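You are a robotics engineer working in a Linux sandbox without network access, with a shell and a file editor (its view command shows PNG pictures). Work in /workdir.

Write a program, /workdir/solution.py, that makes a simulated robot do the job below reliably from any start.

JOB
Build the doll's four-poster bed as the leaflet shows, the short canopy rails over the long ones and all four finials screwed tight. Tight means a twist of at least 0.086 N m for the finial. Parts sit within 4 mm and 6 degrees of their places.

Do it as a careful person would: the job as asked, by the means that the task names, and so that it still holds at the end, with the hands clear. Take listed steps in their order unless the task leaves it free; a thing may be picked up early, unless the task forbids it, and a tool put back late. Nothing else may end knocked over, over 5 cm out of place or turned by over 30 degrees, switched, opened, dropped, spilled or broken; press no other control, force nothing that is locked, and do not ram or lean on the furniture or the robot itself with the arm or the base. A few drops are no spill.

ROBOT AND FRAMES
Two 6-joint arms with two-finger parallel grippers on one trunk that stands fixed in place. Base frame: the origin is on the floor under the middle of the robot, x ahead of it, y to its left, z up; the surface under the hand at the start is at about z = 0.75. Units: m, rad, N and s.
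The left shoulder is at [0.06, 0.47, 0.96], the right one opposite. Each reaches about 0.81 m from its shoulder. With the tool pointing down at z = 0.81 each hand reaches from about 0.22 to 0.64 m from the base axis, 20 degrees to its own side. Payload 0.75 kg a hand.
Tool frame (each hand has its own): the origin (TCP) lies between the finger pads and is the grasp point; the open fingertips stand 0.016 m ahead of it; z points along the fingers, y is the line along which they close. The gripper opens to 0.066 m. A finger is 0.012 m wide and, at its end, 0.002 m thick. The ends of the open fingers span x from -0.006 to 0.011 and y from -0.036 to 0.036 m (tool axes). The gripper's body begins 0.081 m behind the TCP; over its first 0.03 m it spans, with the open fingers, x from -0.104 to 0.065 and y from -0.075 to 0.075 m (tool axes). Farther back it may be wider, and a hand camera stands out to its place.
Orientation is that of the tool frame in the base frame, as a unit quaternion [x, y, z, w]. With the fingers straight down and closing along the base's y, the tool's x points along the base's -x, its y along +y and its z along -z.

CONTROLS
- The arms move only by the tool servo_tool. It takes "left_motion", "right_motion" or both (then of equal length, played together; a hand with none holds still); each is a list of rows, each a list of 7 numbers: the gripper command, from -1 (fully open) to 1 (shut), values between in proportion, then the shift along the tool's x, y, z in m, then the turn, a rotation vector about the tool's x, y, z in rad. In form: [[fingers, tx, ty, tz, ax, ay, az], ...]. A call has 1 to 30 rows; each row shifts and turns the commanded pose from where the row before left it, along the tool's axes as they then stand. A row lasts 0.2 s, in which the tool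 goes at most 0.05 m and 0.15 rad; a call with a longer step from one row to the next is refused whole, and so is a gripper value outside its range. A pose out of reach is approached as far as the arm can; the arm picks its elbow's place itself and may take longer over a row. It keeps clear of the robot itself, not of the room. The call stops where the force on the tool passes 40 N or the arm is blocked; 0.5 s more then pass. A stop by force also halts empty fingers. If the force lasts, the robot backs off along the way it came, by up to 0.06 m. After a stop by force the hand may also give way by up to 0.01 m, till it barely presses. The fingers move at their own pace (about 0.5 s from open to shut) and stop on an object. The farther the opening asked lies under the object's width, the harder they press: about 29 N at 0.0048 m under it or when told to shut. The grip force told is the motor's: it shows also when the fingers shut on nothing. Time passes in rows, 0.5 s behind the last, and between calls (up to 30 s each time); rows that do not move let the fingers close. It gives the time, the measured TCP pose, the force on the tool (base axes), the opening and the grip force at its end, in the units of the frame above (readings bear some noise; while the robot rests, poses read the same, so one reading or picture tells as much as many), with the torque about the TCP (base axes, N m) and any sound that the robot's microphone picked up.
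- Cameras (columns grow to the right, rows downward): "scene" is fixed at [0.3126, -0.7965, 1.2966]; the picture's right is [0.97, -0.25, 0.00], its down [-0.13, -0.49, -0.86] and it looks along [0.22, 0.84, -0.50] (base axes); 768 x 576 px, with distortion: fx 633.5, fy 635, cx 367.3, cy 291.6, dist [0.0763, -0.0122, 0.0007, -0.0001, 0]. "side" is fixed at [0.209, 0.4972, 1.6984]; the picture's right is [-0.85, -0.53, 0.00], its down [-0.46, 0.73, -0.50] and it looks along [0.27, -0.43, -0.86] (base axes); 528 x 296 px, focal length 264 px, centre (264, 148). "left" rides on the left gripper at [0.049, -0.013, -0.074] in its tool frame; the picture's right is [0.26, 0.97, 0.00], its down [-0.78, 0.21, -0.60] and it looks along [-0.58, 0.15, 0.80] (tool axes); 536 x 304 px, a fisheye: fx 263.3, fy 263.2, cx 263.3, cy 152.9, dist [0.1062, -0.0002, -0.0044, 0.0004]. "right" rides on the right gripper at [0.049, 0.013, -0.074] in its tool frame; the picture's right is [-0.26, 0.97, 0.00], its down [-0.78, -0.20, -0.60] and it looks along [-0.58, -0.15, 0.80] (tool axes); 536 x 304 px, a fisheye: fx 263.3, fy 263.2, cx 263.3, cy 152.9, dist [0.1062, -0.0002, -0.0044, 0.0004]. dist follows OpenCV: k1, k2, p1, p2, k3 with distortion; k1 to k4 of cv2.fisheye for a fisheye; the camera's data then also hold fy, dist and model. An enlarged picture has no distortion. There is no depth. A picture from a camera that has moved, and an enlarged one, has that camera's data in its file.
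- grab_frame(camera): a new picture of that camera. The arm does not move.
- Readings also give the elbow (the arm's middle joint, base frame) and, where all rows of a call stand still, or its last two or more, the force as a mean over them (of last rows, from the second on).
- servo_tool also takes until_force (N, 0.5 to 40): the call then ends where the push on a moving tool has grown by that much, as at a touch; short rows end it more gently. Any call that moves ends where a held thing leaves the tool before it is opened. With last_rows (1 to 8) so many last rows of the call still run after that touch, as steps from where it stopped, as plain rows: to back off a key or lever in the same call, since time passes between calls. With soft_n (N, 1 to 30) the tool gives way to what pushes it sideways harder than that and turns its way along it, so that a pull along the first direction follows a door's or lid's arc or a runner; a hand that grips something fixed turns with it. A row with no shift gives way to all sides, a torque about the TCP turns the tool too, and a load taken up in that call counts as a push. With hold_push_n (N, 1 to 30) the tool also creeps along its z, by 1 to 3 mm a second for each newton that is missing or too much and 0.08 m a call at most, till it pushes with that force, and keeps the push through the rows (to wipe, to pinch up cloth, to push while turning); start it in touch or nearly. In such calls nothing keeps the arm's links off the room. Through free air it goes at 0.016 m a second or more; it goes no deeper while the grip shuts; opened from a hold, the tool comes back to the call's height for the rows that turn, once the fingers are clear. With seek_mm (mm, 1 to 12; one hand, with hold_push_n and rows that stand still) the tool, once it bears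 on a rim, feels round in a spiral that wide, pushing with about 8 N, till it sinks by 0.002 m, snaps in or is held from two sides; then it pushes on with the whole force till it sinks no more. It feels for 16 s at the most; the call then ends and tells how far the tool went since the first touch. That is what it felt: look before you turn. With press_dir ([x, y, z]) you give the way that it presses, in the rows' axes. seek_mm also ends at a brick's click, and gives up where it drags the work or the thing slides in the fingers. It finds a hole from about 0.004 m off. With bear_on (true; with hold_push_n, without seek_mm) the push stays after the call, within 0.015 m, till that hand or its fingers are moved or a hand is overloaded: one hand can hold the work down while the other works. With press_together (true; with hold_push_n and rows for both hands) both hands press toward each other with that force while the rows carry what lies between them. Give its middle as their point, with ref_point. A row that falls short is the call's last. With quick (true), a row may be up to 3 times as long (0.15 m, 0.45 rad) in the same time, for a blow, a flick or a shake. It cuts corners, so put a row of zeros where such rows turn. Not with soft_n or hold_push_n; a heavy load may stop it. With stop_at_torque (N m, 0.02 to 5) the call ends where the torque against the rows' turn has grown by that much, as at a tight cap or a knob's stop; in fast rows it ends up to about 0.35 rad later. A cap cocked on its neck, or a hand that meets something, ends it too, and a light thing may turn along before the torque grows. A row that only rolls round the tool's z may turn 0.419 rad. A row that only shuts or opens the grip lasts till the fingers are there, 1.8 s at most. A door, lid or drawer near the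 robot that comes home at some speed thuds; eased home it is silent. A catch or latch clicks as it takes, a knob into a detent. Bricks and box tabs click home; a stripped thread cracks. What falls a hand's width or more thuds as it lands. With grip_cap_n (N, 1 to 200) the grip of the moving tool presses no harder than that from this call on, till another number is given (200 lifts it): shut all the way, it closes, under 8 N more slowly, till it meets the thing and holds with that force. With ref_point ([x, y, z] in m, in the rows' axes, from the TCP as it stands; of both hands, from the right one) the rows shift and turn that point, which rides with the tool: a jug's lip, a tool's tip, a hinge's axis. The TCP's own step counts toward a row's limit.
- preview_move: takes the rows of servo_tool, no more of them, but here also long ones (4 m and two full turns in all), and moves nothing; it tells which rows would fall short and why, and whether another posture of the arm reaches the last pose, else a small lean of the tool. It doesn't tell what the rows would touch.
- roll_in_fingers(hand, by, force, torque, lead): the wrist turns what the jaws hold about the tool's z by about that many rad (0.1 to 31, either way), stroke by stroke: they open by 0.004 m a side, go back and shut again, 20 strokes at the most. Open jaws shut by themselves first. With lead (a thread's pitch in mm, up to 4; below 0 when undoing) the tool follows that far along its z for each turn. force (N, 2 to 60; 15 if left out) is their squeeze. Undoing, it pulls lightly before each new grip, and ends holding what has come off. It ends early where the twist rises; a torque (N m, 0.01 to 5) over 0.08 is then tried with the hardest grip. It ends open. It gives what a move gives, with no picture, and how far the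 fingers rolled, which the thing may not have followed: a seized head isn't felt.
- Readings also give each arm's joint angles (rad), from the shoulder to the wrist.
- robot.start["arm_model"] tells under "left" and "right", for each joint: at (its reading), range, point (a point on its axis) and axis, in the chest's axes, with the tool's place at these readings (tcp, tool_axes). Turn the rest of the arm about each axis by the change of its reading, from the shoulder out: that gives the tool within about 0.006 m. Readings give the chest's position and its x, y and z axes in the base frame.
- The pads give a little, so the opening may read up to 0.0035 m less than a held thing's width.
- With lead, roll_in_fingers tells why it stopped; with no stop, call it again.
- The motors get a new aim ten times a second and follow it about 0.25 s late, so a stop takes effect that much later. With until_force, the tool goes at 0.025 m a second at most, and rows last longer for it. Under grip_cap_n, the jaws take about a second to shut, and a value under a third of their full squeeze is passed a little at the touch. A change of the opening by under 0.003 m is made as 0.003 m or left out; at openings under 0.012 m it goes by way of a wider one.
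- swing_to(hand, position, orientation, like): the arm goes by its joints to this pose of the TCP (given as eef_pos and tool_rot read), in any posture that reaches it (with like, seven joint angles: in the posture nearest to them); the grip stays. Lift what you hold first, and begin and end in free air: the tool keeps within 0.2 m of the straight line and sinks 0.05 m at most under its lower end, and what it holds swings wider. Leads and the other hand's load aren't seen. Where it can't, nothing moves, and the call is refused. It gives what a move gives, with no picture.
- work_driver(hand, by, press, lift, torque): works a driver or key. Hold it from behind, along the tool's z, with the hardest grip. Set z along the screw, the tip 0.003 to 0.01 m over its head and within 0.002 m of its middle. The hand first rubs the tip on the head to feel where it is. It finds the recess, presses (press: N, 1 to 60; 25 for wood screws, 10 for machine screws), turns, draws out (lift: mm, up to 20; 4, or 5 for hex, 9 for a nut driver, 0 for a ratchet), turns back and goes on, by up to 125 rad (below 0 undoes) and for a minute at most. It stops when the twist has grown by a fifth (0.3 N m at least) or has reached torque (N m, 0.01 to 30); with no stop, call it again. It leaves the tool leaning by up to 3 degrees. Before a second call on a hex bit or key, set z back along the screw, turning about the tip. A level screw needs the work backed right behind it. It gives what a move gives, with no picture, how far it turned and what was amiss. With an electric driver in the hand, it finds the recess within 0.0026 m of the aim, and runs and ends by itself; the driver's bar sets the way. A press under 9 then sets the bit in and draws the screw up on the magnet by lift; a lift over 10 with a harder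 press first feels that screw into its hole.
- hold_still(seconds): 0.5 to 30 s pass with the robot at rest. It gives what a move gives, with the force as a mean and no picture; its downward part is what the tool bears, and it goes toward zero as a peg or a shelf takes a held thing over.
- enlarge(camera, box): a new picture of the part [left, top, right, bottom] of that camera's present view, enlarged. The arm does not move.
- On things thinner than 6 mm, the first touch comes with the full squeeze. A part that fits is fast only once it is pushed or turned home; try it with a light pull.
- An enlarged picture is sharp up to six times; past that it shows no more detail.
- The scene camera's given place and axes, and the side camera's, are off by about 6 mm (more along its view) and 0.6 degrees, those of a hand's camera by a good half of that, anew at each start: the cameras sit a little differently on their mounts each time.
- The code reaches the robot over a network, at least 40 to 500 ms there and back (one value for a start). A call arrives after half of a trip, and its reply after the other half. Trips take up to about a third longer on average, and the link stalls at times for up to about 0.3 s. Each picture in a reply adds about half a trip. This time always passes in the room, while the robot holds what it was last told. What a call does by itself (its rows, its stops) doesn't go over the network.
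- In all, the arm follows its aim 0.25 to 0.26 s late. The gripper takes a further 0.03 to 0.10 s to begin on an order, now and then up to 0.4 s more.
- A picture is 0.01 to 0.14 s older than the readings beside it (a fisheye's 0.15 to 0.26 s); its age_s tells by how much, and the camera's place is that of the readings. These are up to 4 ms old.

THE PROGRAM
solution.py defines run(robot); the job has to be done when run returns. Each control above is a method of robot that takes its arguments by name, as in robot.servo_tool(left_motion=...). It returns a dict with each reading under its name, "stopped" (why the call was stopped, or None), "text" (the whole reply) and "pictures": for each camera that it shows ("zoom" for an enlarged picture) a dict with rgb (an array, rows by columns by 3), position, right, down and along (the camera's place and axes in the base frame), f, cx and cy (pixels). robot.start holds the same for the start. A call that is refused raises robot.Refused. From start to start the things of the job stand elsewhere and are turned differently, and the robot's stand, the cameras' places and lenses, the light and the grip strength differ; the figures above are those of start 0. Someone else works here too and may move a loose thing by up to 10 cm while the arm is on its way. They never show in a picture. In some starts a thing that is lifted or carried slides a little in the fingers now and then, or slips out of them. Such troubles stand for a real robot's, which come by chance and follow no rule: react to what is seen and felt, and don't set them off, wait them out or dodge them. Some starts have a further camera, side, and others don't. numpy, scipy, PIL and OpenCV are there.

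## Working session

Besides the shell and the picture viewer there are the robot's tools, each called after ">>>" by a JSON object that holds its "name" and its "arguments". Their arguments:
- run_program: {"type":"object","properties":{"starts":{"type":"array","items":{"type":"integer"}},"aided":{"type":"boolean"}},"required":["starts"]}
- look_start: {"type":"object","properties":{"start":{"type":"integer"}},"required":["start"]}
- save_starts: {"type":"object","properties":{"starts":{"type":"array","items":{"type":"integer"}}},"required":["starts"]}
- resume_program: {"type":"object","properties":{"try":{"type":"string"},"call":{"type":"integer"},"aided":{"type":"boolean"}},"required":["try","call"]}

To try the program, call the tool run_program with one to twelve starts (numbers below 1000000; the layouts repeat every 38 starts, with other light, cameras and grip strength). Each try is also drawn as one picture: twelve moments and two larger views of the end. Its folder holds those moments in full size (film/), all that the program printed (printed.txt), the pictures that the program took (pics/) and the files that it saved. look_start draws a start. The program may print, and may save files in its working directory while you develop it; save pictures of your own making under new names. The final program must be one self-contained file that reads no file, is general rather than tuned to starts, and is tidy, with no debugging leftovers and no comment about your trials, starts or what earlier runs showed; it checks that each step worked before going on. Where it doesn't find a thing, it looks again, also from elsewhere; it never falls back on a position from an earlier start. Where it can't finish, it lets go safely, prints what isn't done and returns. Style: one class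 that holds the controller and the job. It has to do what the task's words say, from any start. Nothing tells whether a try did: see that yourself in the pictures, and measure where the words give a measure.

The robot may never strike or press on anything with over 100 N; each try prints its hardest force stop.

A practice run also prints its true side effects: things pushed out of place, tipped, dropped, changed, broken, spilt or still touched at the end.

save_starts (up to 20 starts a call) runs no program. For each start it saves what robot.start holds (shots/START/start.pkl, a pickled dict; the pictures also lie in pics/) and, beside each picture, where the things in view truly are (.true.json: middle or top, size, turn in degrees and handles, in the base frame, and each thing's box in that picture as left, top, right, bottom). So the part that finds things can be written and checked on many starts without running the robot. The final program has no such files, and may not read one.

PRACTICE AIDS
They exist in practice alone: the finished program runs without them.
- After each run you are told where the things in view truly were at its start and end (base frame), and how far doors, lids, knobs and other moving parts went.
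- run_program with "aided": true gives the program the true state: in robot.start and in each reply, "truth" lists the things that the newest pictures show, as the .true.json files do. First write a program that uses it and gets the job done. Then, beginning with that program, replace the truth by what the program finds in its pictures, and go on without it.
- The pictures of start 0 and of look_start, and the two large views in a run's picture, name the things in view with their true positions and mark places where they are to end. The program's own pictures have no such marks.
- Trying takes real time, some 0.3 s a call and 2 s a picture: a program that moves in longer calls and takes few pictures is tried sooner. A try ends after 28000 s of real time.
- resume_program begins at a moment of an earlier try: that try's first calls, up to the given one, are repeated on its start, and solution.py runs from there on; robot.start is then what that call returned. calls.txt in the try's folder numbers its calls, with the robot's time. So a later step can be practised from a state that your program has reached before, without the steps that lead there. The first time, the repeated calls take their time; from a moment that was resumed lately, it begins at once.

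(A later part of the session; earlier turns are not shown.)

View /workdir/tmp/a.png

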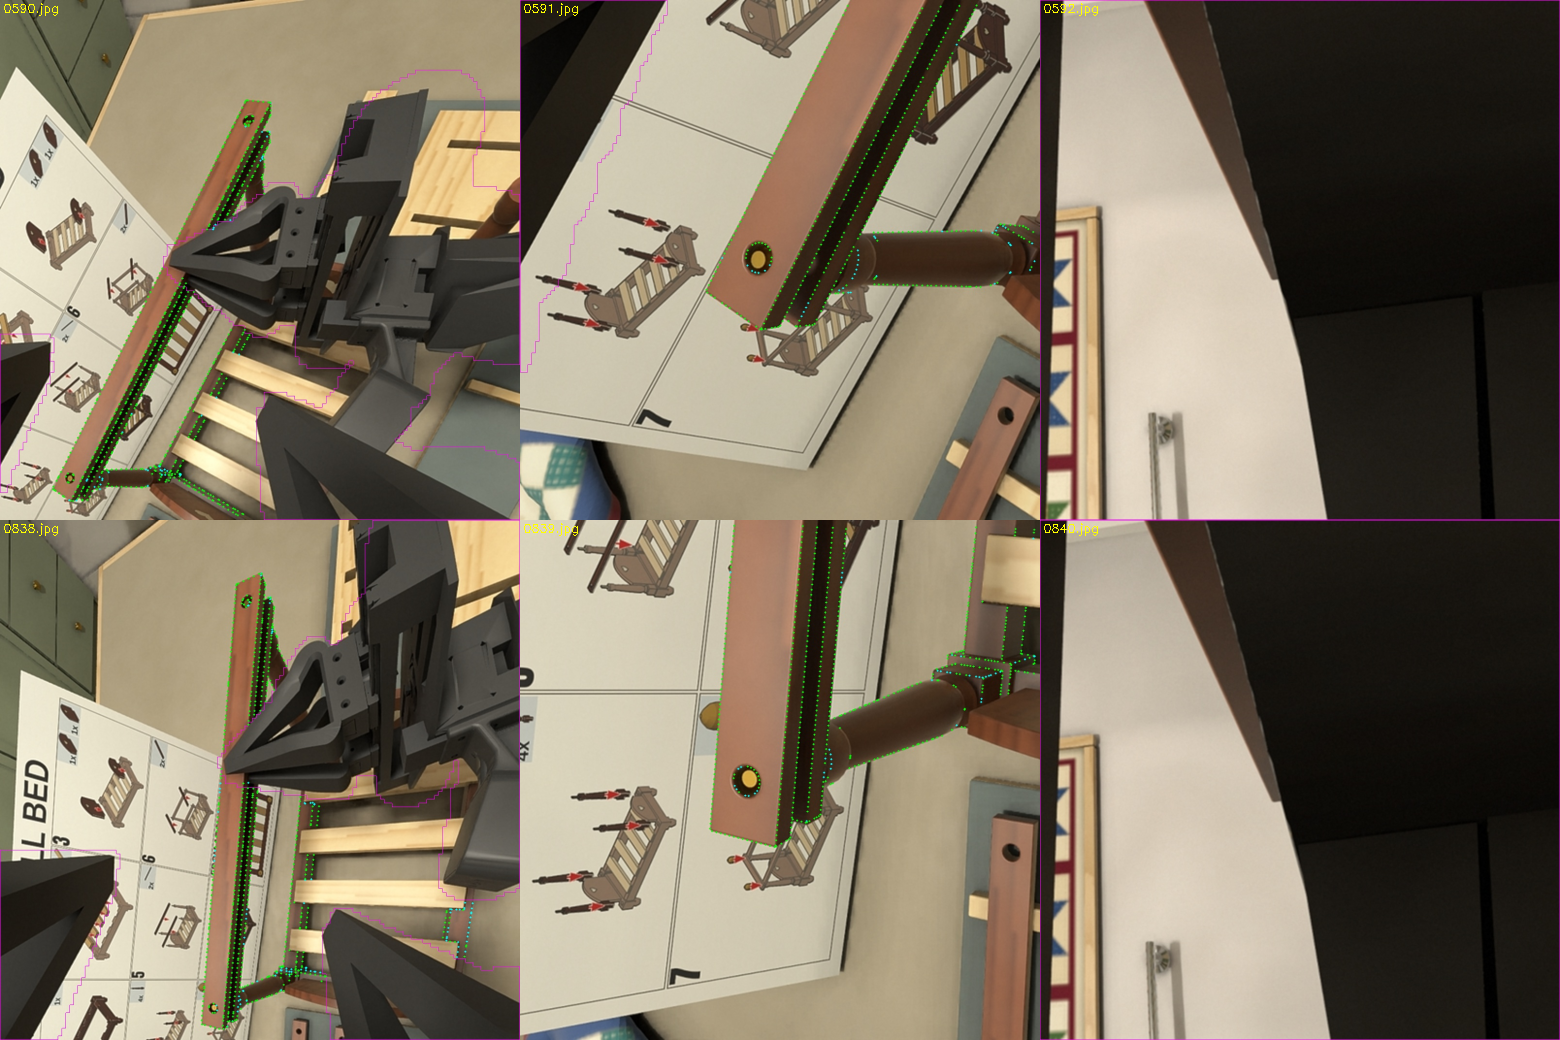

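```bash
cd /workdir && cat src/70_planning.py src/75_handling.py
```

```text
    # ------------------------------------------------------------ choosing grips

    def awkwardness(self, q):
        """The cost of a posture: stretched, with a straight wrist, near a joint's end or like one that failed."""
        ends = np.maximum(0, q - JOINT_RANGE[1] + 0.15) + np.maximum(0, JOINT_RANGE[0] + 0.15 - q)
        cost = (8 * np.maximum(0, 0.75 - q[..., 2]) + 8 * np.maximum(0, 0.5 - q[..., 4]) + 16 * ends.sum(-1)
                + 0.06 * (q[..., 3] ** 2 + q[..., 5] ** 2)
                + sum(4 * (np.abs(q - failed).max(-1) < 0.25) for failed in self.shunned))
        return np.where(self.within_range(q), cost, np.inf)

    def grip_costs(self, arm, part, tools, widths, margin=0.001):
        """What it costs to take a part up, or set it down, with each of many poses of the tool."""
        q = self.reach(arm, np.array([tools, tools @ BACK, shift(0, 0, part.kind.entry + HOVER) @ tools]))
        cost = self.awkwardness(q).max(0) + np.where(np.ptp(q, axis=0).max(-1) < 0.8, 0, np.inf)
        cost[tools[..., 2, 3] - 0.1 * tools[..., 2, 2] < TABLE + 0.04] = np.inf
        usable = np.isfinite(cost)
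        if usable.any():
            _, first, same = np.unique(q[0][usable].round(3), axis=0, return_index=True, return_inverse=True)
            q, opening = q[:2, usable][:, first], np.broadcast_to(widths, cost.shape)[usable][first] + PLAY
            gap = np.concatenate([self.room(self.balls(arm, q[:, k], opening[k]), [part]).min(0)
                                  for k in batches(opening, 300)])[same.ravel()]
            cost[usable] += np.maximum(0, 0.006 - gap) / 0.002 + np.select(
                [gap > margin, gap > margin - 0.004], [0, CRAMPED * (1 + (margin - gap) / 0.002)], np.inf)
        return cost

    @staticmethod
    def peril(part, places):
        """The cost of having a part high up or near the table's edge."""
        x, _, z = np.moveaxis(apply(places, [part.kind.model.middle])[..., 0, :] - TABLE * EZ, -1, 0)
        return 6 * z + (15 + 200 * z) * np.maximum(0, INLAND - x)

    def meeting(self, part, giver, given, taken):
        """The cheapest way to hand a part over in the air: its cost, both grips' numbers and the part's pose."""
        taker, off_centre = self.other(giver), np.hypot(given.grips[:, None, 0, 3], taken.grips[:, 0, 3])
        costs = given.costs[:, None] + taken.costs + (off_centre / 0.06) ** 2
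        costs[cdist(given.grips[:, :3, 3], taken.grips[:, :3, 3]) < 0.024] = np.inf
        costs[:, part.kind.spans > taken.widths] = np.inf
        pairs = []
        for a, b in zip(*np.unravel_index(np.argsort(costs, None)[:min(np.isfinite(costs).sum(), 6000)], costs.shape)):
            gap = gap_between(moved(given.grips[a], hand_balls(giver.side, given.widths[a] + PLAY)),
                              moved(taken.grips[b], hand_balls(taker.side, taken.widths[b] + 2 * PLAY)))
            if gap > 0.006:
                pairs.append((a, b, costs[a, b] + max(0, 0.014 - gap) / 0.005))
                if len(pairs) == 60:
                    break
        if not pairs:
            return None
        a, b, costs = map(np.array, zip(*pairs))
        places = np.tile(pose(), (1500, 1, 1))
        places[:, :3, :3] = Rotation.random(len(places), self.random).as_matrix()
        places[:, :3, 3] = self.random.uniform((0.32, -0.1, 0.88), (0.54, 0.1, 1.16), (len(places), 3))
        places = places @ shift(*-part.kind.model.middle)
        places = places[self.room(moved(places, part.kind.model.balls[::3]), [part]) > 0.028][:800]
        sides = ((giver, places[:, None] @ given.grips[a]), (taker, places[:, None] @ taken.grips[b]))
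        costs = costs + self.peril(part, places)[:, None] + sum(self.awkwardness(self.reach(*side)) for side in sides)
        for i, k in zip(*np.unravel_index(np.argsort(costs, None)[:min(np.isfinite(costs).sum(), 200)], costs.shape)):
            if self.leeway(part, [(arm, tools[i, k]) for arm, tools in sides]) > 0.01:
                return Record(cost=costs[i, k] + 1.6, given=a[k], taken=b[k], place=places[i], taker=taker)
        return None

    def leeway(self, part, sides):
        """The room to spare while two hands, given as (arm, tool), take turns to close in on a part and back off."""
        q = np.array([self.reach(arm, tool @ np.array([pose(), BACK, BACK @ BACK])) for arm, tool in sides])
        if not self.within_range(q).all() or np.ptp(q, axis=1).max() > 0.8:
            return -np.inf
        first, second = (self.balls(arm, angles, 0.03) for (arm, _), angles in zip(sides, q))
        gaps = np.minimum(gap_between(first, second[0]), gap_between(second, first[0])) + (0.004, 0, 0)
        return min(*gaps, self.room(np.r_[first, second], [part]).min() - 0.018)

    def free_places(self, part, roughness):
        """Poses in which a part could rest on a free spot of a tray."""
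        sort, count = part.kind, 400
        spots = np.vstack([apply(self.where(tray), self.random.uniform(*tray.kind.model.bounds, (count, 3)))
                           for tray in self.trays])
        places = turn(EZ, self.random.uniform(0, 2 * np.pi, len(spots))) @ self.random.choice(sort.rests, len(spots))
        places[:, :2, 3] += spots[:, :2]
        under = apply(places, self.random.uniform(*sort.model.bounds + [[-0.012], [0.012]], (40, 3)))
        heights = self.ground(under.reshape(-1, 3), [thing for thing in self.things if thing is not part])
        heights = heights.reshape(len(spots), -1)
        places[:, 2, 3] += heights.max(1)
        return places[(np.ptp(heights, axis=1) < roughness) & (heights.max(1) > TABLE + 4 * MM)]

    def relay(self, part, giver, given, wanted):
        """The cheapest way to put a finial on a tray, from where a hand can take it with a better grip."""
        places, again = self.free_places(part, MM), min(taken.costs.min() for taken in wanted) + 10
        k, onward = np.flatnonzero(FINIAL.grips[:, 1, 1] > 0.99), np.inf
        for arm, taken in zip(self.arms, wanted):
            costs = self.grip_costs(arm, part, places[:, None] @ taken.grips[k], taken.widths[k], 0.0015)
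            onward = np.minimum(onward, (costs + np.minimum(taken.costs[k], again)).min(1) + self.peril(part, places))
            if arm is giver:
                thither = costs.min(1)
        upright = places[:, 2, 2] > 0.9
        best = np.concatenate([np.argsort(thither + onward + 99 * others)[:25] for others in (upright, ~upright)])
        places, a = places[best, None] @ part.kind.alike, np.argsort(given.costs)[:12]
        costs = self.grip_costs(giver, part, places[:, :, None] @ given.grips[a], given.widths[a], 0)
        costs += onward[best, None, None] + given.costs[a]
        i, j, k = np.unravel_index(costs.argmin(), costs.shape)
        return Record(cost=costs[i, j, k] + 5, given=a[k], place=places[i, j], taker=None)

    def aside(self, part, giver, given):
        """The cheapest way to lay a part down, as low as may be, on a free spot."""
        places, a = self.free_places(part, MM if part.kind is FINIAL else 0.017)[:, None], given.costs.argmin()
        places = (places @ part.kind.alike).reshape(-1, 4, 4)
        costs = self.grip_costs(giver, part, places @ given.grips[a], given.widths[a], 0)
        costs += self.peril(part, places) + 100 * (apply(places, [part.kind.model.middle])[:, 0, 2] - TABLE)
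        return Record(cost=costs.min() + 12, given=a, place=places[costs.argmin()], taker=None) if len(costs) else None

    def prospect(self, part, move):
        """The cost of taking a part up once it has been pushed along; endless if something is in its way."""
        sort, place = part.kind, move @ self.where(part)
        before, after = self.room(moved(np.array([self.where(part), place]), sort.model.balls), [part])
        if after < min(before, 0) - 3 * MM:
            return np.inf
        cost = min(self.grip_costs(arm, part, place @ sort.approaches, sort.spans).min() for arm in self.arms)
        return min(cost, 3 * CRAMPED) + 3 * self.peril(part, place)

    def pushes(self, part):
        """Ways to push a part along with the fingertips, the cheaper the better it can be taken afterward."""
        middle, count = apply(self.where(part), part.kind.model.middle), 300
        for ahead in (turn(EZ, self.random.random()) @ spins(24))[:, :3, 0]:
            move = shift(*ahead * self.random.uniform(0.025, 0.06))
            onward = self.prospect(part, move)
            if np.isinf(onward):
                continue
            rays = ahead + np.outer(self.random.uniform(-0.012, 0.012, count), EZ)
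            depths = self.cast(middle - ahead, rays, [part])[0]
            rear = depths < depths.min() + 4 * MM
            tips = middle - ahead + rays[rear] * (depths - self.random.uniform(0.004, 0.015, count))[rear, None]
            yaws, rolls = self.random.uniform(0, 2 * np.pi, (2, len(tips)))
            starts = turn(EZ, yaws) @ turn(EY, np.pi + self.random.normal(0, 0.3, len(tips))) @ turn(EZ, rolls)
            starts[:, :3, 3] = tips - 0.0145 * starts[:, :3, 2]
            ends = shift(*0.01 * ahead) @ move @ starts
            for arm in self.arms if len(tips) else ():
                q = self.reach(arm, np.array([starts @ BACK, starts, (starts + ends) / 2, ends, ends @ BACK]))
                hands, costs = self.balls(arm, q, 0), self.awkwardness(q).max(0) + 200 * (tips - middle)[:, 2]
                clear = (self.room(hands[:2]).min(0) > MM) & (self.room(hands[2:], [part]).min(0) > 0)
                for k in np.flatnonzero(clear & np.isfinite(costs) & (np.ptp(q, axis=0).max(-1) < 0.8)):
                    yield Record(cost=costs[k] + onward, arm=arm, start=starts[k], end=ends[k])

    def wanted_grips(self, part, seats):
        """For each arm and grip, the cost of getting a part into one of some seats, if need be by the other arm."""
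        sort = part.kind
        tools = (self.where(self.frame) @ seats)[:, None] @ sort.grips
        direct = [sort.costs + self.grip_costs(arm, part, tools, sort.widths, 0.002).min(0) for arm in self.arms]
        wanted = []
        for own, others in zip(direct, direct[::-1]):
            apart = np.linalg.norm((sort.grips - sort.grips[others.argmin()])[:, :3, 3], axis=1) > 0.04
            costs = np.minimum(own, np.where(apart, sort.costs + others.min() + 8, np.inf))
            wanted.append(Record(grips=sort.grips, widths=sort.widths, costs=costs))
        return wanted

    def plan(self, part, seats, detour):
        """The cheapest way to get a part into one of some seats: which arm takes it how, and how it is passed on."""
        sort, holder, wanted, plans = part.kind, self.holder(part), self.wanted_grips(part, seats), []
        for arm, own, others in zip(self.arms, wanted, wanted[::-1]):
            if holder is arm:
                given = self.present_grip(arm)
                costs = self.grip_costs(arm, part, self.where(self.frame) @ seats @ given.grips, arm.opening, -MM)
                ways = [Record(cost=costs.min() - detour, seat=seats[costs.argmin()])]
            elif holder is None:
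                costs = self.grip_costs(arm, part, self.where(part) @ sort.approaches, sort.spans)
                given = Record(grips=sort.grips, widths=sort.widths, costs=costs + 0.4 * sort.costs)
                ways = [Record(cost=(costs + own.costs).min() - detour, given=(costs + own.costs).argmin())]
            else:
                continue
            if given.costs.min() + min(own.costs.min(), others.costs.min()) + 3 < min(way.cost for way in plans + ways):
                ways.append(self.relay(part, arm, given, wanted) if sort is FINIAL
                            else self.meeting(part, arm, given, others))
            plans += [Record(part=part, arm=arm, **vars(way)) for way in ways if way]
        return min(plans, key=lambda plan: plan.cost)

    @staticmethod
    def present_grip(arm):
        return Record(grips=inv(arm.load.place)[None], widths=np.array([arm.opening + 2 * MM]), costs=np.zeros(1))

    # ------------------------------------------------------------ handling parts

    def suspect(self, thing, share=1):
        """Allows for a share of how far a thing may have strayed: in the fingers, on the table or in its seat."""
        arm, about = self.holder(thing), self.where(thing)
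        if arm:
            doubt, about = (5, 0.7, 5, 40, 150, 40), self.where(arm.tool)
        elif thing.parent is not self.frame:
            doubt, about = (8, 8, 0, 0, 0, 50) if thing in self.bases else (8, 8, 1, 25, 25, 120), None
        elif thing.place[2, 3] > STUD[2]:
            doubt = (6 if thing.kind is FINIAL else 2, 6, 0.7, 15, 7, 30)
        else:
            doubt = (0.5, 0.5, 0.5) + ((15, 5, 5) if thing.kind is SLAT else (40, 40, 20))
        self.loosen(thing, np.sqrt(share) * np.array(doubt), about)

    def inspect(self, arms, points, things, radius=0.05):
        """Takes pictures round some points and fits some things in them; gives the pictures."""
        views = []
        for arm, point in itertools.product(arms, np.reshape(points, (-1, 3))):
            x, y, z = apply(inv(self.where(arm.camera)), point)
            if abs(x) < z and -1.2 * z < y < 0.6 * z:
                views.append(self.photograph(arm, point + radius * np.r_[np.eye(3), -np.eye(3)]))
        for thing in things:
            self.track(views, thing)
        return views

    def belied(self, views, things):
        """Whether some pictures speak clearly against the believed poses of some things."""
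        qualities = [quality for view in views if (quality := self.agreement([view], things, 40)) is not None]
        return bool(qualities) and np.mean(qualities) < 0.45 and max(qualities) < 0.7

    def set_fingers(self, arm, opening):
        self.command(arm, [arm.aim] * 2, min(opening, WIDEST), grip_cap_n=UNCAPPED)

    def clasp(self, arm, part, number):
        """Brings the fingers round a part, less open and less deep where it is cramped, and shuts them."""
        sort = part.kind
        grip, approach, span = sort.grips[number], sort.approaches[number], sort.spans[number]
        tool = self.where(part) @ approach
        gap = self.room(self.balls(arm, self.reach(arm, tool), span + PLAY), [part])
        opening = span + np.clip(PLAY + 2 * (gap - MM), PLAY / 2, PLAY)
        gap = self.room(self.balls(arm, self.reach(arm, tool), opening), [part])
        self.glide(arm, tool @ shift(0, 0, -0.03), grip=opening, rest=0)
        self.settle(arm, tool @ shift(0, 0, np.clip(gap, -2.5 * MM, 0)), 1.5 * MM)
        self.set_fingers(arm, 0)
        if not sort.widths[number] - 0.005 < arm.opening < span + 0.004:
            raise RuntimeError(f'the fingers did not get hold of the {sort.name}')
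        self.attach(part, arm.tool)
        part.place = part.place @ approach @ inv(grip)
        swing = 1 + (span - sort.widths[number]) / 0.002
        self.loosen(part, np.multiply((1, 1, 1, 30, 30, 30), swing), self.where(arm.tool))
        self.assume(part, arm.tool, inv(grip), (99, 0.4, 99, 25, 999, 25), grip)
        arm.load, self.other(arm).load = part, None

    def release(self, arm):
        """Opens the fingers and draws them back."""
        self.ease(arm)
        self.set_fingers(arm, arm.opening + PLAY + 2 * MM)
        self.glide(arm, self.where(arm.tool) @ BACK)

    def let_go(self, arm, parent):
        part, arm.load = arm.load, None
        self.attach(part, parent)
        self.loosen(part, (1, 1, 1, 15, 15, 15))
        self.release(arm)

    def pick(self, arm, part, number):
        """Takes a part up; one that turns out to have been moved is left for a new plan."""
        sort = part.kind
        expected = self.where(part) @ sort.approaches[number]
        start = self.reach(arm, expected @ BACK)
        self.travel(arm, start, WIDEST if self.clearance(arm, start, WIDEST) > 0.006 else sort.spans[number] + PLAY)
        self.loosen(part, (1, 1, 0.3, 3, 3, 10))
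        if self.belied(self.inspect([arm], expected[:3, 3], [part]), [part]):
            raise RuntimeError(f'the {sort.name} is not where it was')
        if differ(expected, self.where(part) @ sort.approaches[number], 0.012, 0.2):
            return self.loosen(part, (3, 3, 1, 10, 10, 30))
        bottom = self.corners(part)[:, 2].min()
        self.clasp(arm, part, number)
        rise = bottom - self.corners(part)[:, 2].min() + sort.entry + HOVER + 0.008
        self.glide(arm, shift(0, 0, rise) @ self.where(arm.tool), pace=0.006)
        self.inspect([arm], self.where(arm.tool)[:3, 3], [part])

    def gauge_load(self, arm):
        """Sees how a part lies in the fingers, also if it has swung far; tells whether it can be made out."""
        part, pads = arm.load, shift(3 * MM, 0, 0.01)
        views = self.inspect([arm], self.where(arm.tool)[:3, 3], [part], 0.08)
        quality, before = self.agreement(views, [part]) or 0, self.snapshot()
        outcomes = [(max(quality + 0.15, 0.7), before)]
        for swing in np.linspace(-1.7, 1.7, 18) if quality < 0.7 else ():
            part.place = pads @ turn(EY, swing) @ inv(pads) @ part.place
            self.suspect(part)
            self.track(views, part)
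            outcomes.append((self.agreement(views, [part], 40) or 0, self.snapshot()))
            self.restore(before)
        self.restore(max(outcomes, key=lambda outcome: outcome[0])[1])
        return not self.belied(views, [part])

    def carry(self, arm, place):
        """Takes a held part to a pose; one that juts out is watched on the way, since it could swing down."""
        part = arm.load
        juts = np.hypot(*(apply(self.where(part), part.kind.model.middle) - self.where(arm.tool)[:3, 3])[:2]) > 0.04
        for _ in range(4):
            grip = inv(part.place)
            path = self.clear_path(arm, self.reach(arm, place @ grip), arm.opening)
            for leg in np.array_split(path, len(path) // 2) if juts and len(path) > 3 else [path]:
                self.drive(arm, leg)
                unseen = juts and not self.gauge_load(arm)
                if unseen or differ(grip, inv(part.place), 0.01, 0.1):
                    break
            else:
                return
            touched = self.clearance(arm, leg, arm.opening).min() < 0
            if unseen or touched or not self.within_range(self.reach(arm, place @ inv(part.place))):
                break
        raise RuntimeError(f'the {part.kind.name} has slid in the fingers')

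    def hand_over(self, giver, taker, part, number, place):
        """Passes a part to the other hand; one that has turned so that the hands would meet is left for a new plan."""
        grip, width = part.kind.grips[number], part.kind.widths[number]
        self.carry(giver, place)
        start = self.reach(taker, self.where(part) @ grip @ BACK)
        self.travel(taker, start, WIDEST if self.clearance(taker, start, WIDEST) > 0.008 else width + 2 * PLAY)
        if self.belied(self.inspect([taker], (self.where(part) @ grip)[:3, 3], [part]), [part]):
            raise RuntimeError(f'the {part.kind.name} has slid in the fingers')
        if self.leeway(part, [(giver, self.where(giver.tool)), (taker, self.where(part) @ grip)]) < 0.004:
            return self.rest([taker])
        self.clasp(taker, part, number)
        self.release(giver)
        self.inspect([giver, taker], apply(self.where(part), part.kind.model.middle), [part], 0.07)
        self.glide(giver, self.where(giver.tool) @ BACK, pace=0.025, rest=0)

    def set_down(self, arm, place):
        part = arm.load
        self.rest([self.other(arm)])
        self.carry(arm, shift(0, 0, HOVER) @ place)
        self.inspect([arm], self.where(arm.tool)[:3, 3], [*self.trays, part])
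        self.glide(arm, shift(0, 0, -MM) @ place @ inv(part.place), pace=0.004, free=False)
        self.let_go(arm, None)
        self.assume(part, None, place, (3, 3, 0.4, 99, 99, 999), inv(pose(place[:3, :3])))

    def put_aside(self, arm):
        """Lays what a hand holds down on a free spot."""
        for _ in range(5):
            way = self.aside(arm.load, arm, self.present_grip(arm))
            if way and np.isfinite(way.cost):
                return self.set_down(arm, way.place)
        raise RuntimeError(f'there is no room to put the {arm.load.kind.name} down')

    def shove(self, part):
        """Pushes a part that no hand can take a little way with the shut fingertips; it has to be found again."""
        way = min(self.pushes(part), key=lambda way: way.cost, default=None)
        if way:
            self.travel(way.arm, self.reach(way.arm, way.start @ BACK), MM)
            self.settle(way.arm, way.start, 1.5 * MM)
            self.lose(part)
            self.glide(way.arm, way.end, pace=0.004, free=False)
            self.glide(way.arm, way.end @ BACK)

    def fetch(self, parts, seats):
        """Gets one of some parts into a hand so that it can go into a seat; gives the arm and that seat."""
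        for moves in range(8):
            plan = min((self.plan(part, seats, 3 * moves) for part in list(filter(self.holder, parts)) or parts),
                       key=lambda plan: plan.cost + COVERED * (self.crowding(plan.part, 0.006) > 0))
            if not np.isfinite(plan.cost):
                continue
            if not plan.arm.load:
                self.pick(plan.arm, plan.part, plan.given)
            elif hasattr(plan, 'seat'):
                return plan.arm, plan.seat
            elif plan.taker:
                self.hand_over(plan.arm, plan.taker, plan.part, plan.taken, plan.place)
            else:
                self.set_down(plan.arm, plan.place)
        if self.holder(plan.part):
            self.put_aside(plan.arm)
        elif not np.isfinite(plan.cost):
            self.shove(plan.part)
        raise RuntimeError(f'no grip brings the {plan.part.kind.name} to its place')
```

```bash
cd /workdir && grep -n "^#5[1-3][0-9]" runs/041_start71/log.txt | grep -E "long rail 12|post 2[25]" | cut -c1-200; cat src/30_belief.py
```

```text
591:#511    trk post 22 q0.78 l508:116/0.71 r510:121/0.82 r511:22/0.99 h9 [ 0.1  0.5 -0.1 -6.2 -0.1  1. ] 0.72 0.77 0.78 0.78 0.75 0.77 0.77 0.77 0.77
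592:#511    trk post 25 q0.85 l509:105/0.84 r510:38/0.87 h2 [-0.8 -0.1  0.   2.9 -8.8 -0.4] 0.68 0.85
593:#511    trk long rail 12 q0.85 l508:232/0.92 l509:231/0.76 r510:82/0.87 r511:30/0.98 h1 [-0.   0.  -1.  -0.4  9.8 -0.1]
596:#518    trk post 22 q0.72 l515:136/0.59 r517:123/0.80 r518:35/0.98 h9 [ 0.  -0.2 -0.1  0.2 -0.3 -0.7] 0.72 0.71 0.70 0.70 0.69 0.71 0.72 0.71 0.69
597:#518    trk post 25 q0.83 l516:107/0.81 r517:70/0.79 r518:78/0.89 h2 [ 1.7 -0.1  0.1  2.5 19.1 -1.1] 0.67 0.83
598:#518    trk long rail 12 q0.86 l515:301/0.92 l516:230/0.76 r517:130/0.88 r518:103/0.86 h1 [ -2.4   0.7   2.   15.  -12.    1.6]
611:#524    trk long rail 12 q0.90 r524:192/0.90 h3 [-0.5  2.8 -0.2 -0.6  2.  18. ] 0.34 0.90 0.91
618:#524    trk post 22 q0.81 r524:107/0.81 h3 [-0.2 -1.7  0.  17.3 -2.1  1.2] 0.21 0.81 0.78
621:#524    trk post 25 q0.85 r524:84/0.85 h1 [ 0.1  0.1 -0.  -0.   0.7  0.2]


class BedBuilder:
    """Controls both arms and builds the bed.

    All poses hang in one tree (arms, cameras, trays, parts) and share one covariance, so that each
    picture corrects the arms' own errors as well as the places of the things that it shows.
    """

    def __init__(self, robot):
        self.robot = robot
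        self.random = np.random.default_rng(0)
        self.nodes, self.things, self.covariance = [], [], np.zeros((0, 0))
        self.arms = [self.add_arm('left', 1), self.add_arm('right', -1)]
        self.frame, *self.trays = self.bases = [self.add_thing(sort, None, pose(), 0) for sort in [FRAME] + TRAYS]
        for tray in self.trays:
            for sort, place in tray.kind.contents:
                self.add_thing(sort, tray, place, (1, 1, 0.5, 10, 10, 10))
        self.finials = [self.add_thing(FINIAL, None, pose(), 0) for _ in CORNERS]
        self.keep_outs = [self.add_node(None, pose(), 0, kind=ROBOT_STAND),
                          self.add_node(self.trays[2], shift(-0.306, 0.062, 0), 0, kind=LEAFLET)]
        self.hidden, self.tight, self.shunned, self.surveyed, self.checked = [], [], [], False, False
        self.read(robot.start)

    # ------------------------------------------------------------ what is believed

    def add_node(self, parent, place, doubt, **more):
        """A pose in its parent's axes; doubts are given in mm and mrad."""
        number = len(self.nodes)
        node = Record(number=number, parent=parent, place=place, screws=np.eye(6),
                      states=slice(6 * number, 6 * number + 6), **more)
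        self.covariance = block_diag(self.covariance, np.diag((np.ones(6) * doubt / 1000) ** 2))
        self.nodes.append(node)
        return node

    def add_arm(self, name, side):
        shoulder = SHOULDER * (1, side, 1)
        base = self.add_node(None, shift(*shoulder), (6, 6, 1.5, 7, 7, 1))
        joints = self.add_node(base, pose(), (18, 10, 8, 50, 30, 35))
        tool = self.add_node(joints, pose(), 0)
        camera = self.add_node(tool, CAMERA_MOUNTS[name], (3.5, 3, 5, 5, 5, 4))
        lens = {key: self.robot.start['pictures'][name][key] for key in ('f', 'cx', 'cy', 'dist')}
        lens['size'] = self.robot.start['pictures'][name]['rgb'].shape[1::-1]
        return Record(name=name, side=side, shoulder=shoulder, signs=np.array([-side, 1, 1, -side, 1, -side]),
                      base=base, joints=joints, tool=tool, camera=camera, lens=lens,
                      offsets=np.zeros(6), q=np.zeros(6), aim=None, opening=WIDEST, grip=WIDEST, load=None)

    def add_thing(self, sort, parent, place, doubt):
        self.things.append(self.add_node(parent, place, doubt, kind=sort))
        return self.things[-1]

    def other(self, arm):
        return self.arms[arm is self.arms[0]]

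    def where(self, node):
        return pose() if node is None else self.where(node.parent) @ node.place

    def family(self, thing):
        return [thing] + [other for other in self.things if other.parent is thing]

    def sensitivity(self, node):
        """How a node's pose in the base frame changes with all the states."""
        if node is None:
            return np.zeros((6, len(self.covariance)))
        rates = self.sensitivity(node.parent)
        rates[:, node.states] = adjoint(self.where(node)) @ node.screws
        return rates

    def relation(self, node, reference):
        """How a node's pose against another changes with all the states, in the node's own axes."""
        return adjoint(inv(self.where(node))) @ (self.sensitivity(node) - self.sensitivity(reference))

    def attach(self, node, parent):
        change = np.eye(len(self.covariance))
        change[node.states] = self.relation(node, parent)
        self.covariance = change @ self.covariance @ change.T
        node.place, node.parent = inv(self.where(parent)) @ self.where(node), parent

    def looseness(self, node, doubt, about=None):
        """The covariance of a node that may have moved about a pose (else about its middle, in base axes)."""
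        if about is None:
            about = shift(*apply(self.where(node), node.kind.model.middle))
        root = adjoint(inv(self.where(node)) @ about) * np.divide(doubt, 1000)
        return root @ root.T

    def loosen(self, node, doubt, about=None):
        self.covariance[node.states, node.states] += self.looseness(node, doubt, about)

    def reset(self, node, parent, place, doubt):
        node.parent, node.place = parent, place
        self.covariance[node.states] = self.covariance[:, node.states] = 0
        self.covariance[node.states, node.states] = np.diag((np.ones(6) * doubt / 1000) ** 2)

    def learn(self, rates, information, pull):
        """Takes in a measurement of one relation, given in information form."""
        shared = self.covariance @ rates.T
        gain = shared @ np.linalg.inv(np.eye(6) + information @ rates @ shared)
        change = gain @ pull
        self.covariance -= gain @ information @ shared.T
        self.covariance = (self.covariance + self.covariance.T) / 2 + np.diag((0.06 * change) ** 2)
        for node in self.nodes:
            node.place = node.place @ nudge(change[node.states])
        for arm in self.arms:
            arm.offsets = arm.offsets + change[arm.joints.states]
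            self.pose_joints(arm)

    def assume(self, node, reference, place, doubt, about=pose()):
        """Takes in that a node has a place against another, to within a doubt about a pose on the node."""
        information = np.diag((1000 / np.array(doubt)) ** 2)
        miss = twist(inv(self.where(node) @ about) @ self.where(reference) @ place @ about)
        self.learn(adjoint(inv(about)) @ self.relation(node, reference), information, information @ miss)

    def snapshot(self):
        return self.covariance.copy(), [node.place for node in self.nodes], [arm.offsets for arm in self.arms]

    def restore(self, snapshot):
        covariance, places, offsets = snapshot
        self.covariance = covariance.copy()
        for node, place in zip(self.nodes, places):
            node.place = place
        for arm, arm.offsets in zip(self.arms, offsets):
            self.pose_joints(arm)

    @staticmethod
    def pose_joints(arm):
        arm.joints.place, arm.joints.screws = links(arm.q + arm.offsets)[-1], screws(arm.q + arm.offsets)

    def read(self, reply):
        """Takes in the readings of a reply; the tool's pose refines the coarser joint angles."""
        for arm in self.arms:
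            q = np.delete(reply[f'{arm.name}_joint angles'], 2) * arm.signs
            tool = pose(Rotation.from_quat(reply[f'{arm.name}_tool_rot']).as_matrix(),
                        reply[f'{arm.name}_eef_pos'] - arm.shoulder)
            rates, miss = screws(q) / READING_NOISE[:, None], twist(inv(links(q)[-1]) @ tool) / READING_NOISE
            q += np.linalg.solve(rates.T @ rates + np.eye(6) / 0.0006 ** 2, rates.T @ miss)
            fresh = min(1, np.abs(q - arm.q).max() / 0.1)
            if fresh > 0.02:
                kept = np.sqrt(1 - fresh)
                self.covariance[arm.tool.states] *= kept
                self.covariance[:, arm.tool.states] *= kept
                self.covariance[arm.tool.states, arm.tool.states] += fresh * np.diag(POSTURE_NOISE ** 2)
                arm.tool.place = nudge(kept * twist(arm.tool.place))
            arm.q, arm.opening = q, reply[f'{arm.name}_opening']
            if arm.aim is None:
                arm.aim = q + RESTING_LEAD
            self.pose_joints(arm)
        return reply
```

```bash
cd /workdir && cat tools/calls.py; cat tools/mkrec.sh; ls runs/041_start71 | head -20; cat src/50_moving.py | sed -n 1,80p
```

```text
"""tools/calls.py 36.96 first last [name filters]"""
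import pickle, sys, numpy as np
run,start=sys.argv[1].split('.'); a0,a1=int(sys.argv[2]),int(sys.argv[3]); names=sys.argv[4:]
f=open('/workdir/runs/%03d_start%s/rec.pkl'%(int(run),start),'rb')
while True:
    try: n,nm,k,r=pickle.load(f)
    except EOFError: break
    if n>a1: break
    if n>=a0:
        if nm=='servo_tool':
            a='left' if 'left_motion' in k else 'right'
            print(n,a[0],len(k[a+'_motion']),r['clock'],(np.array(r[a+'_eef_pos'])*1e3).round().astype(int),'F',r[a+'_contact_force'],'o%.1f'%(r[a+'_opening']*1e3),'q',np.delete(r[a+'_joint angles'],2).round(2), (r['stopped'] or '')[:80], *[l[:200] for l in r['text'].split('\n') if 'heard' in l or 'reach' in l])
        else: print(n,nm,k.get('camera'),*[(t['name'][-9:],(np.array(t['centre'])*1e3).round().astype(int).tolist(),t['yaw'],t['tilt']) for t in r.get('truth',[]) if any(x in t['name'] for x in names)])
#!/bin/sh
# final code + reply recorder -> solution.py
cd /workdir
tools/mk.sh >/dev/null; cat $(ls src/*.py | grep -v 90_run) dev/rec.py > solution.py
python3 -m py_compile solution.py && wc -l solution.py
calls.txt
film
film.png
log.txt
ov
pics
printed.txt
rec.pkl
replies.pkl
solution.py
st

    # ------------------------------------------------------------ moving

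    def reach(self, arm, tools):
        """The joint readings at which the tool truly has some poses."""
        return joint_angles(inv(self.where(arm.base)) @ tools @ inv(arm.tool.place)) - arm.offsets

    @staticmethod
    def within_range(q):
        folded = q[..., 2] + 0.5 * q[..., 4] * np.cos(q[..., 3]) > 3.05
        return ((q > JOINT_RANGE[0]) & (q < JOINT_RANGE[1])).all(-1) & ~folded & (outreach(q) > 0.12)

    def tool_at(self, arm, q):
        return self.where(arm.base) @ links(q + arm.offsets)[-1] @ arm.tool.place

    def balls(self, arm, q, opening):
        """Balls that fill an arm and its hand at some joint angles."""
        base, poses = self.where(arm.base), links(q + arm.offsets)
        return np.concatenate([moved(base @ poses[-1], hand_balls(arm.side, opening))]
                              + [moved(base @ poses[k], balls) for k, balls in ARM_BALLS.items()], -2)

    def body(self, arm):
        return self.balls(arm, arm.q, arm.opening)

    def floor(self):
        """The height that the arms stay above: the table's, unless the bed or a tray stands in an unknown place."""
        return TABLE + max([self.corners(thing)[:, 2].max() + 0.02
                            for base in filter(self.is_lost, self.bases) for thing in self.family(base)], default=0)

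    def room(self, balls, skip=()):
        """The least gap between each set of balls and the table with all that is on it."""
        points, radii = balls.reshape(-1, 4)[:, :3], 1.1 * balls.reshape(-1, 4)[:, 3]
        gaps, reach = np.minimum(points[:, 2] - self.floor() - radii, 0.03), radii + 0.03
        low, high = (points.T - reach).copy(), (points.T + reach).copy()
        for thing in self.things + self.keep_outs:
            if thing not in skip:
                corners = self.corners(thing)
                near = np.flatnonzero(((low < corners.max(0)[:, None]) & (high > corners.min(0)[:, None])).all(0))
                away = distance(thing.kind.model, apply(inv(self.where(thing)), points[near]), reach[near])
                gaps[near] = np.minimum(gaps[near], away - radii[near])
        return gaps.reshape(balls.shape[:-1]).min(-1)

    def laden(self, arm, q, opening):
        """Balls that fill an arm, its hand and its load."""
        load = [moved(self.tool_at(arm, q) @ arm.load.place, arm.load.kind.model.balls)] if arm.load else []
        return np.concatenate([self.balls(arm, q, opening)] + load, -2)

    def clearance(self, arm, q, opening):
        """The least gap round an arm and its load, the other arm included, at many joint angles."""
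        balls = self.laden(arm, q, opening)
        return np.minimum(self.room(balls, [arm.load]), gap_between(balls, self.body(self.other(arm))))

    def command(self, arm, aims, grip=None, **options):
        """Sends an arm's command through some joint angles."""
        arm.grip = arm.grip if grip is None else grip
        fingers = float(1 - 2 * arm.grip / WIDEST)
        rows = [[fingers, *step] for leg in zip([arm.aim] + aims, aims) for step in strides(*leg)]
        for first in range(0, len(rows), 30):
            reply = self.read(self.robot.servo_tool(**{f'{arm.name}_motion': rows[first:first + 30]}, **options))
            if reply['stopped'] or 'out of reach' in reply['text']:
                arm.aim = arm.q + RESTING_LEAD
                raise RuntimeError(f'the {arm.name} arm fell short: {reply["stopped"] or "out of reach"}')
        arm.aim = aims[-1]
        return reply

    def drive(self, arm, path, grip=None, free=True, wait=0, rest=1, **options):
        """Takes the joints through a path, with the command leading them by their load and friction."""
        lead, anchor, aims = np.clip(arm.aim - arm.q, *dead_band(arm.q)), arm.q, [arm.aim] * wait
        for q in path:
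            moves = np.abs(q - anchor) > (0.0004, 0.0008, 0.0008, 0.002, 0.002, 0.002)
            lead = np.where(moves, np.where(q < anchor, *dead_band(q)), lead)
            anchor = np.where(moves, q, anchor)
            aims.append(anchor + lead)
        reply = self.command(arm, aims + aims[-1:] * rest, grip, **options)
        if free:
            arm.aim = arm.aim + 0.3 * (arm.q - anchor)
        if any(each.load and each.opening < EMPTY for each in self.arms):
            raise RuntimeError('a part has slipped out of the fingers')
        return reply
```

```bash
cd /workdir && cat src/60_survey.py
```

```text
    # ------------------------------------------------------------ finding things

    def free_arm(self, point):
        """The empty arm that is best placed for a point."""
        return max(self.arms, key=lambda arm: (arm.load is None, arm.side * point[1]))

    def look_from(self, arm, points, distances, rises, postures):
        """Takes a hand where it sees some points well, unlike some earlier postures, and gives its picture."""
        middle = (points.min(0) + points.max(0)) / 2
        q, eyes = self.viewpoints(arm, middle, distances, rises)
        if not len(q):
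            return None
        in_the_way = self.body(self.other(arm))
        sights = np.pad(np.linspace(eyes, points.mean(0), 12, axis=1), ((0, 0), (0, 0), (0, 1)))
        cost = 0.15 * np.abs(q - arm.q).max(1) - 10 * np.minimum(gap_between(sights, in_the_way), 0.1)
        if self.outside(middle) < 0.03 and middle[2] < TABLE + 0.02:
            for point in apply(spins(5), [(0.008, 0, 0)])[:, 0] + (*middle[:2], TABLE + 0.012):
                cost += 0.5 * (self.cast(point, eyes - point, self.family(self.frame))[0] < 1)
        if postures and self.surveyed:
            earlier = (self.tool_at(arm, np.array(postures)) @ arm.camera.place)[:, :3, 3]
            cost -= 2 * np.minimum(np.linalg.norm(eyes[:, None] - earlier, axis=2).min(1) / distances[1], 0.7)
        elif postures:
            cost -= np.linalg.norm((q[:, None] - postures) * (2, 1, 1, 1, 1, 0.6), axis=2).min(1)
        self.travel(arm, q[cost.argmin()], WIDEST)
        postures.append(arm.q)
        return self.photograph(arm, points)

    def look_over(self, points, postures):
        """A picture of some points, with the camera's pose gauged afresh on the trays and the bed."""
        arm, size = self.free_arm(points.mean(0)), np.ptp(points, axis=0).max()
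        view = self.look_from(arm, points, np.add((0.16, 0.28), min(0.6 * size, 0.18)), (40, 80), postures)
        self.loosen(arm.tool, (0.7, 0.7, 0.7, 2, 2, 2), self.where(arm.tool))
        for base in self.bases if view else ():
            self.observe(view, base)
        return view

    def outside(self, point):
        """How far a point lies outside the bed's outline on the table; below zero within it."""
        return (np.abs(apply(inv(self.where(self.frame)), point)) - FRAME.model.bounds[1])[:2].max()

    def extent(self, thing):
        return np.vstack([self.corners(member) for member in self.family(thing)])

    @staticmethod
    def area(thing, middle, radius):
        """The corners of the patch of table that holds a thing which is somewhere round a place."""
        half = np.add(radius, 0.3 * np.ptp(thing.kind.model.bounds, axis=0).max())
        return np.array([(*middle + half * np.array(corner), TABLE) for corner in itertools.product((-1, 1), repeat=2)])

    def lose(self, thing):
        """Takes a thing out of what is believed to be on the table; it is kept on the floor below its last place."""
        self.reset(thing, None, shift(*apply(self.where(thing), thing.kind.model.middle)[:2], 0), 0)

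    def is_lost(self, thing):
        return self.where(thing)[2, 3] < TABLE / 2

    def backing(self, view, thing):
        """How much a picture speaks for a thing being about where it is believed to be; below zero if against it."""
        quality = view and self.track([view], thing)
        return 0 if quality is None else (quality - SURE) * len(self.marks(view, [thing], 5).pixel)

    def confirm(self, thing, backing=0):
        """Whether close looks, taken together, show a thing about where it is believed to be; if not, it is lost."""
        postures = []
        for _ in range(3):
            backing = 0.7 * backing + self.backing(self.look_over(self.extent(thing), postures), thing)
            if backing > 0:
                return True
        if postures or backing:
            self.lose(thing)
        return not self.is_lost(thing)

    def put(self, base, place):
        """Believes the bed or a tray to stand at about a place."""
        self.reset(base, None, place, 0)
        self.loosen(base, (60, 60, 0.1, 0.3, 0.3, 150))

    def narrowed(self, view, base):
        """The doubt about the bed or a tray that is known to show within some pixels of where it is believed to."""
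        rates = self.relation(base, view.camera)
        flow = self.marks(view, self.family(base), 12, alone=True).flow.reshape(-1, 6)
        return np.linalg.inv(np.linalg.inv(rates @ self.covariance @ rates.T) + flow.T @ flow / len(flow) / 6 ** 2)

    def locate(self, arm, base, middle, radius):
        """Looks for the bed or a tray round a place, from several sides if need be."""
        postures, last = [], base.place
        for _ in range(4):
            view, fits = self.look_from(arm, self.area(base, middle, radius), (0.36, 0.48), (50, 75), postures), []
            for place in self.candidates(view, base, middle, radius) if view else ():
                self.put(base, place)
                fit = self.match(view, base, self.narrowed(view, base), True)
                if fit and fit.quality > 0.45:
                    fits.append((fit, place))
            if fits:
                fit, place = max(fits, key=lambda entry: entry[0].quality)
                self.put(base, place)
                self.learn(self.relation(base, arm.camera), fit.information, fit.pull)
                self.loosen(base, (1, 1, 0, 0, 0, 5))
                if not self.surveyed or self.confirm(base):
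                    return True
            self.reset(base, None, last, 0)
        return False

    def find(self, part, middle, radius):
        """Looks for a part round a place, by turns at the whole area and closely at the best guess so far."""
        area, last, views, postures, fits = self.area(part, middle, radius), part.place, [], [], []
        seats = [self.where(self.frame) @ seat
                 for sort, seat in STEPS if sort is part.kind and not self.occupant(sort, seat)]
        for close in (False, True, False, True):
            if close and not (fits and fits[0].proof > 0.2):
                continue
            part.place = fits[0].place if close else last
            view = self.look_over(self.corners(part) if close else area, postures)
            if view:
                views.append(Record(**vars(view) | {'camera': None, 'lens': self.eye(view), 'slopes': {}}))
                guesses = [fit.place for fit in fits[:3]] + self.candidates(view, part, middle, radius) + seats
                fits = sorted((self.refit(views, part, guess) for guess in guesses), key=lambda fit: -fit.proof)
                if len(views) > 1 and fits and fits[0].proof > SURE:
                    self.adopt(view, part, fits[0].place)
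                    return True
        part.place = last
        return False

    def adopt(self, view, part, place):
        """Believes a part to be where it has been found in the latest picture."""
        place, middle = max(place, place @ part.kind.turned_over, key=lambda T: T[2, 2]), part.kind.model.middle
        if part.kind is FINIAL and place[2, 2] > 0.95:  # a slight tilt is the shadow at its foot
            place = shift(*apply(place, middle) - middle)
        self.reset(part, view.camera, inv(self.where(view.camera)) @ place, (1, 1, 1, 15, 15, 15))
        self.attach(part, self.frame if self.is_seated(part) else None)
        self.observe(view, part)

    def find_finials(self, middle, looks):
        """Looks round a place on the table for the finials whose places are not known."""
        arm, postures = self.free_arm(middle), []
        for _ in range(looks):
            lost = list(filter(self.is_lost, self.finials))
            view = lost and self.look_from(arm, self.area(lost[0], middle, 0.19), (0.32, 0.46), (55, 85), postures)
            for spot in self.glints(view) if view else ():
                if lost and self.find(lost[0], spot[:2], 0.012):
                    lost.pop(0)

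    def search(self, thing):
        """Looks for a lost thing round its last place and then all over the table; a part may yet lie under another."""
        last = self.where(thing)[:2, 3]
        for middle in [last] + sorted(PATCHES, key=lambda patch: np.linalg.norm(patch - last)):
            if thing is self.frame:
                self.locate(self.free_arm(middle), thing, middle, 0.14)
            elif thing.kind is FINIAL:
                self.find_finials(middle, 4 if middle is last else 2)
            else:
                self.find(thing, middle, 0.14)
            if not self.is_lost(thing):
                return
        if thing is self.frame:
            raise RuntimeError('the bed frame is not to be seen')
        self.hidden.append(thing)

    def review(self):
        """Looks the bed and all the parts over; what isn't where it should be counts as lost."""
        for base in self.bases:
            self.loosen(base, (1, 1, 0, 0, 0, 4))
        if self.confirm(self.frame):
            parts = [part for part in self.things if not (part in self.bases or self.is_lost(part))]
            for base in self.bases + [None]:
                group = [part for part in parts if part.parent is base]
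                view = self.look_over(self.extent(base), []) if base and group else None
                for part, backing in [(part, self.backing(view, part)) for part in group]:
                    if backing <= 0:
                        self.confirm(part, backing)

    def gauge(self, arm, bases, count):
        """Looks at the bed or some trays from very different postures."""
        postures = [arm.q]
        for _ in range(count):
            points = np.vstack([self.extent(base) for base in bases])
            view = self.look_from(arm, points, (0.26, 0.42), (35, 80), postures)
            for thing in self.things if view else ():
                self.observe(view, thing)

    def survey(self):
        """Finds the frame and the trays, and gauges each arm's errors on them."""
        self.rest()
        if not any(self.locate(arm, self.frame, np.array([0.52, 0]), (0.15, 0.22)) for arm in self.arms):
            raise RuntimeError('the bed frame is not to be seen')
        for arm in self.arms:
            self.gauge(arm, [self.frame], 4)
            self.rest()
        for tray, beside in zip(self.trays, ((-0.18, 0), (-0.05, 0.3), (-0.05, -0.3))):
            middle = self.where(self.frame)[:2, 3] + beside
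            if not self.locate(self.free_arm(middle), tray, middle, 0.14):
                raise RuntimeError(f'the {tray.kind.name} is not to be seen')
        for arm, tray in zip(self.arms, self.trays[1:]):
            self.gauge(arm, [tray], 3)
            self.gauge(arm, [self.frame, self.trays[0]], 3)
            self.rest()
        for finial in self.finials:
            finial.place = self.where(self.trays[2]) @ shift(0, -0.08, -TABLE)
        self.surveyed = True
```

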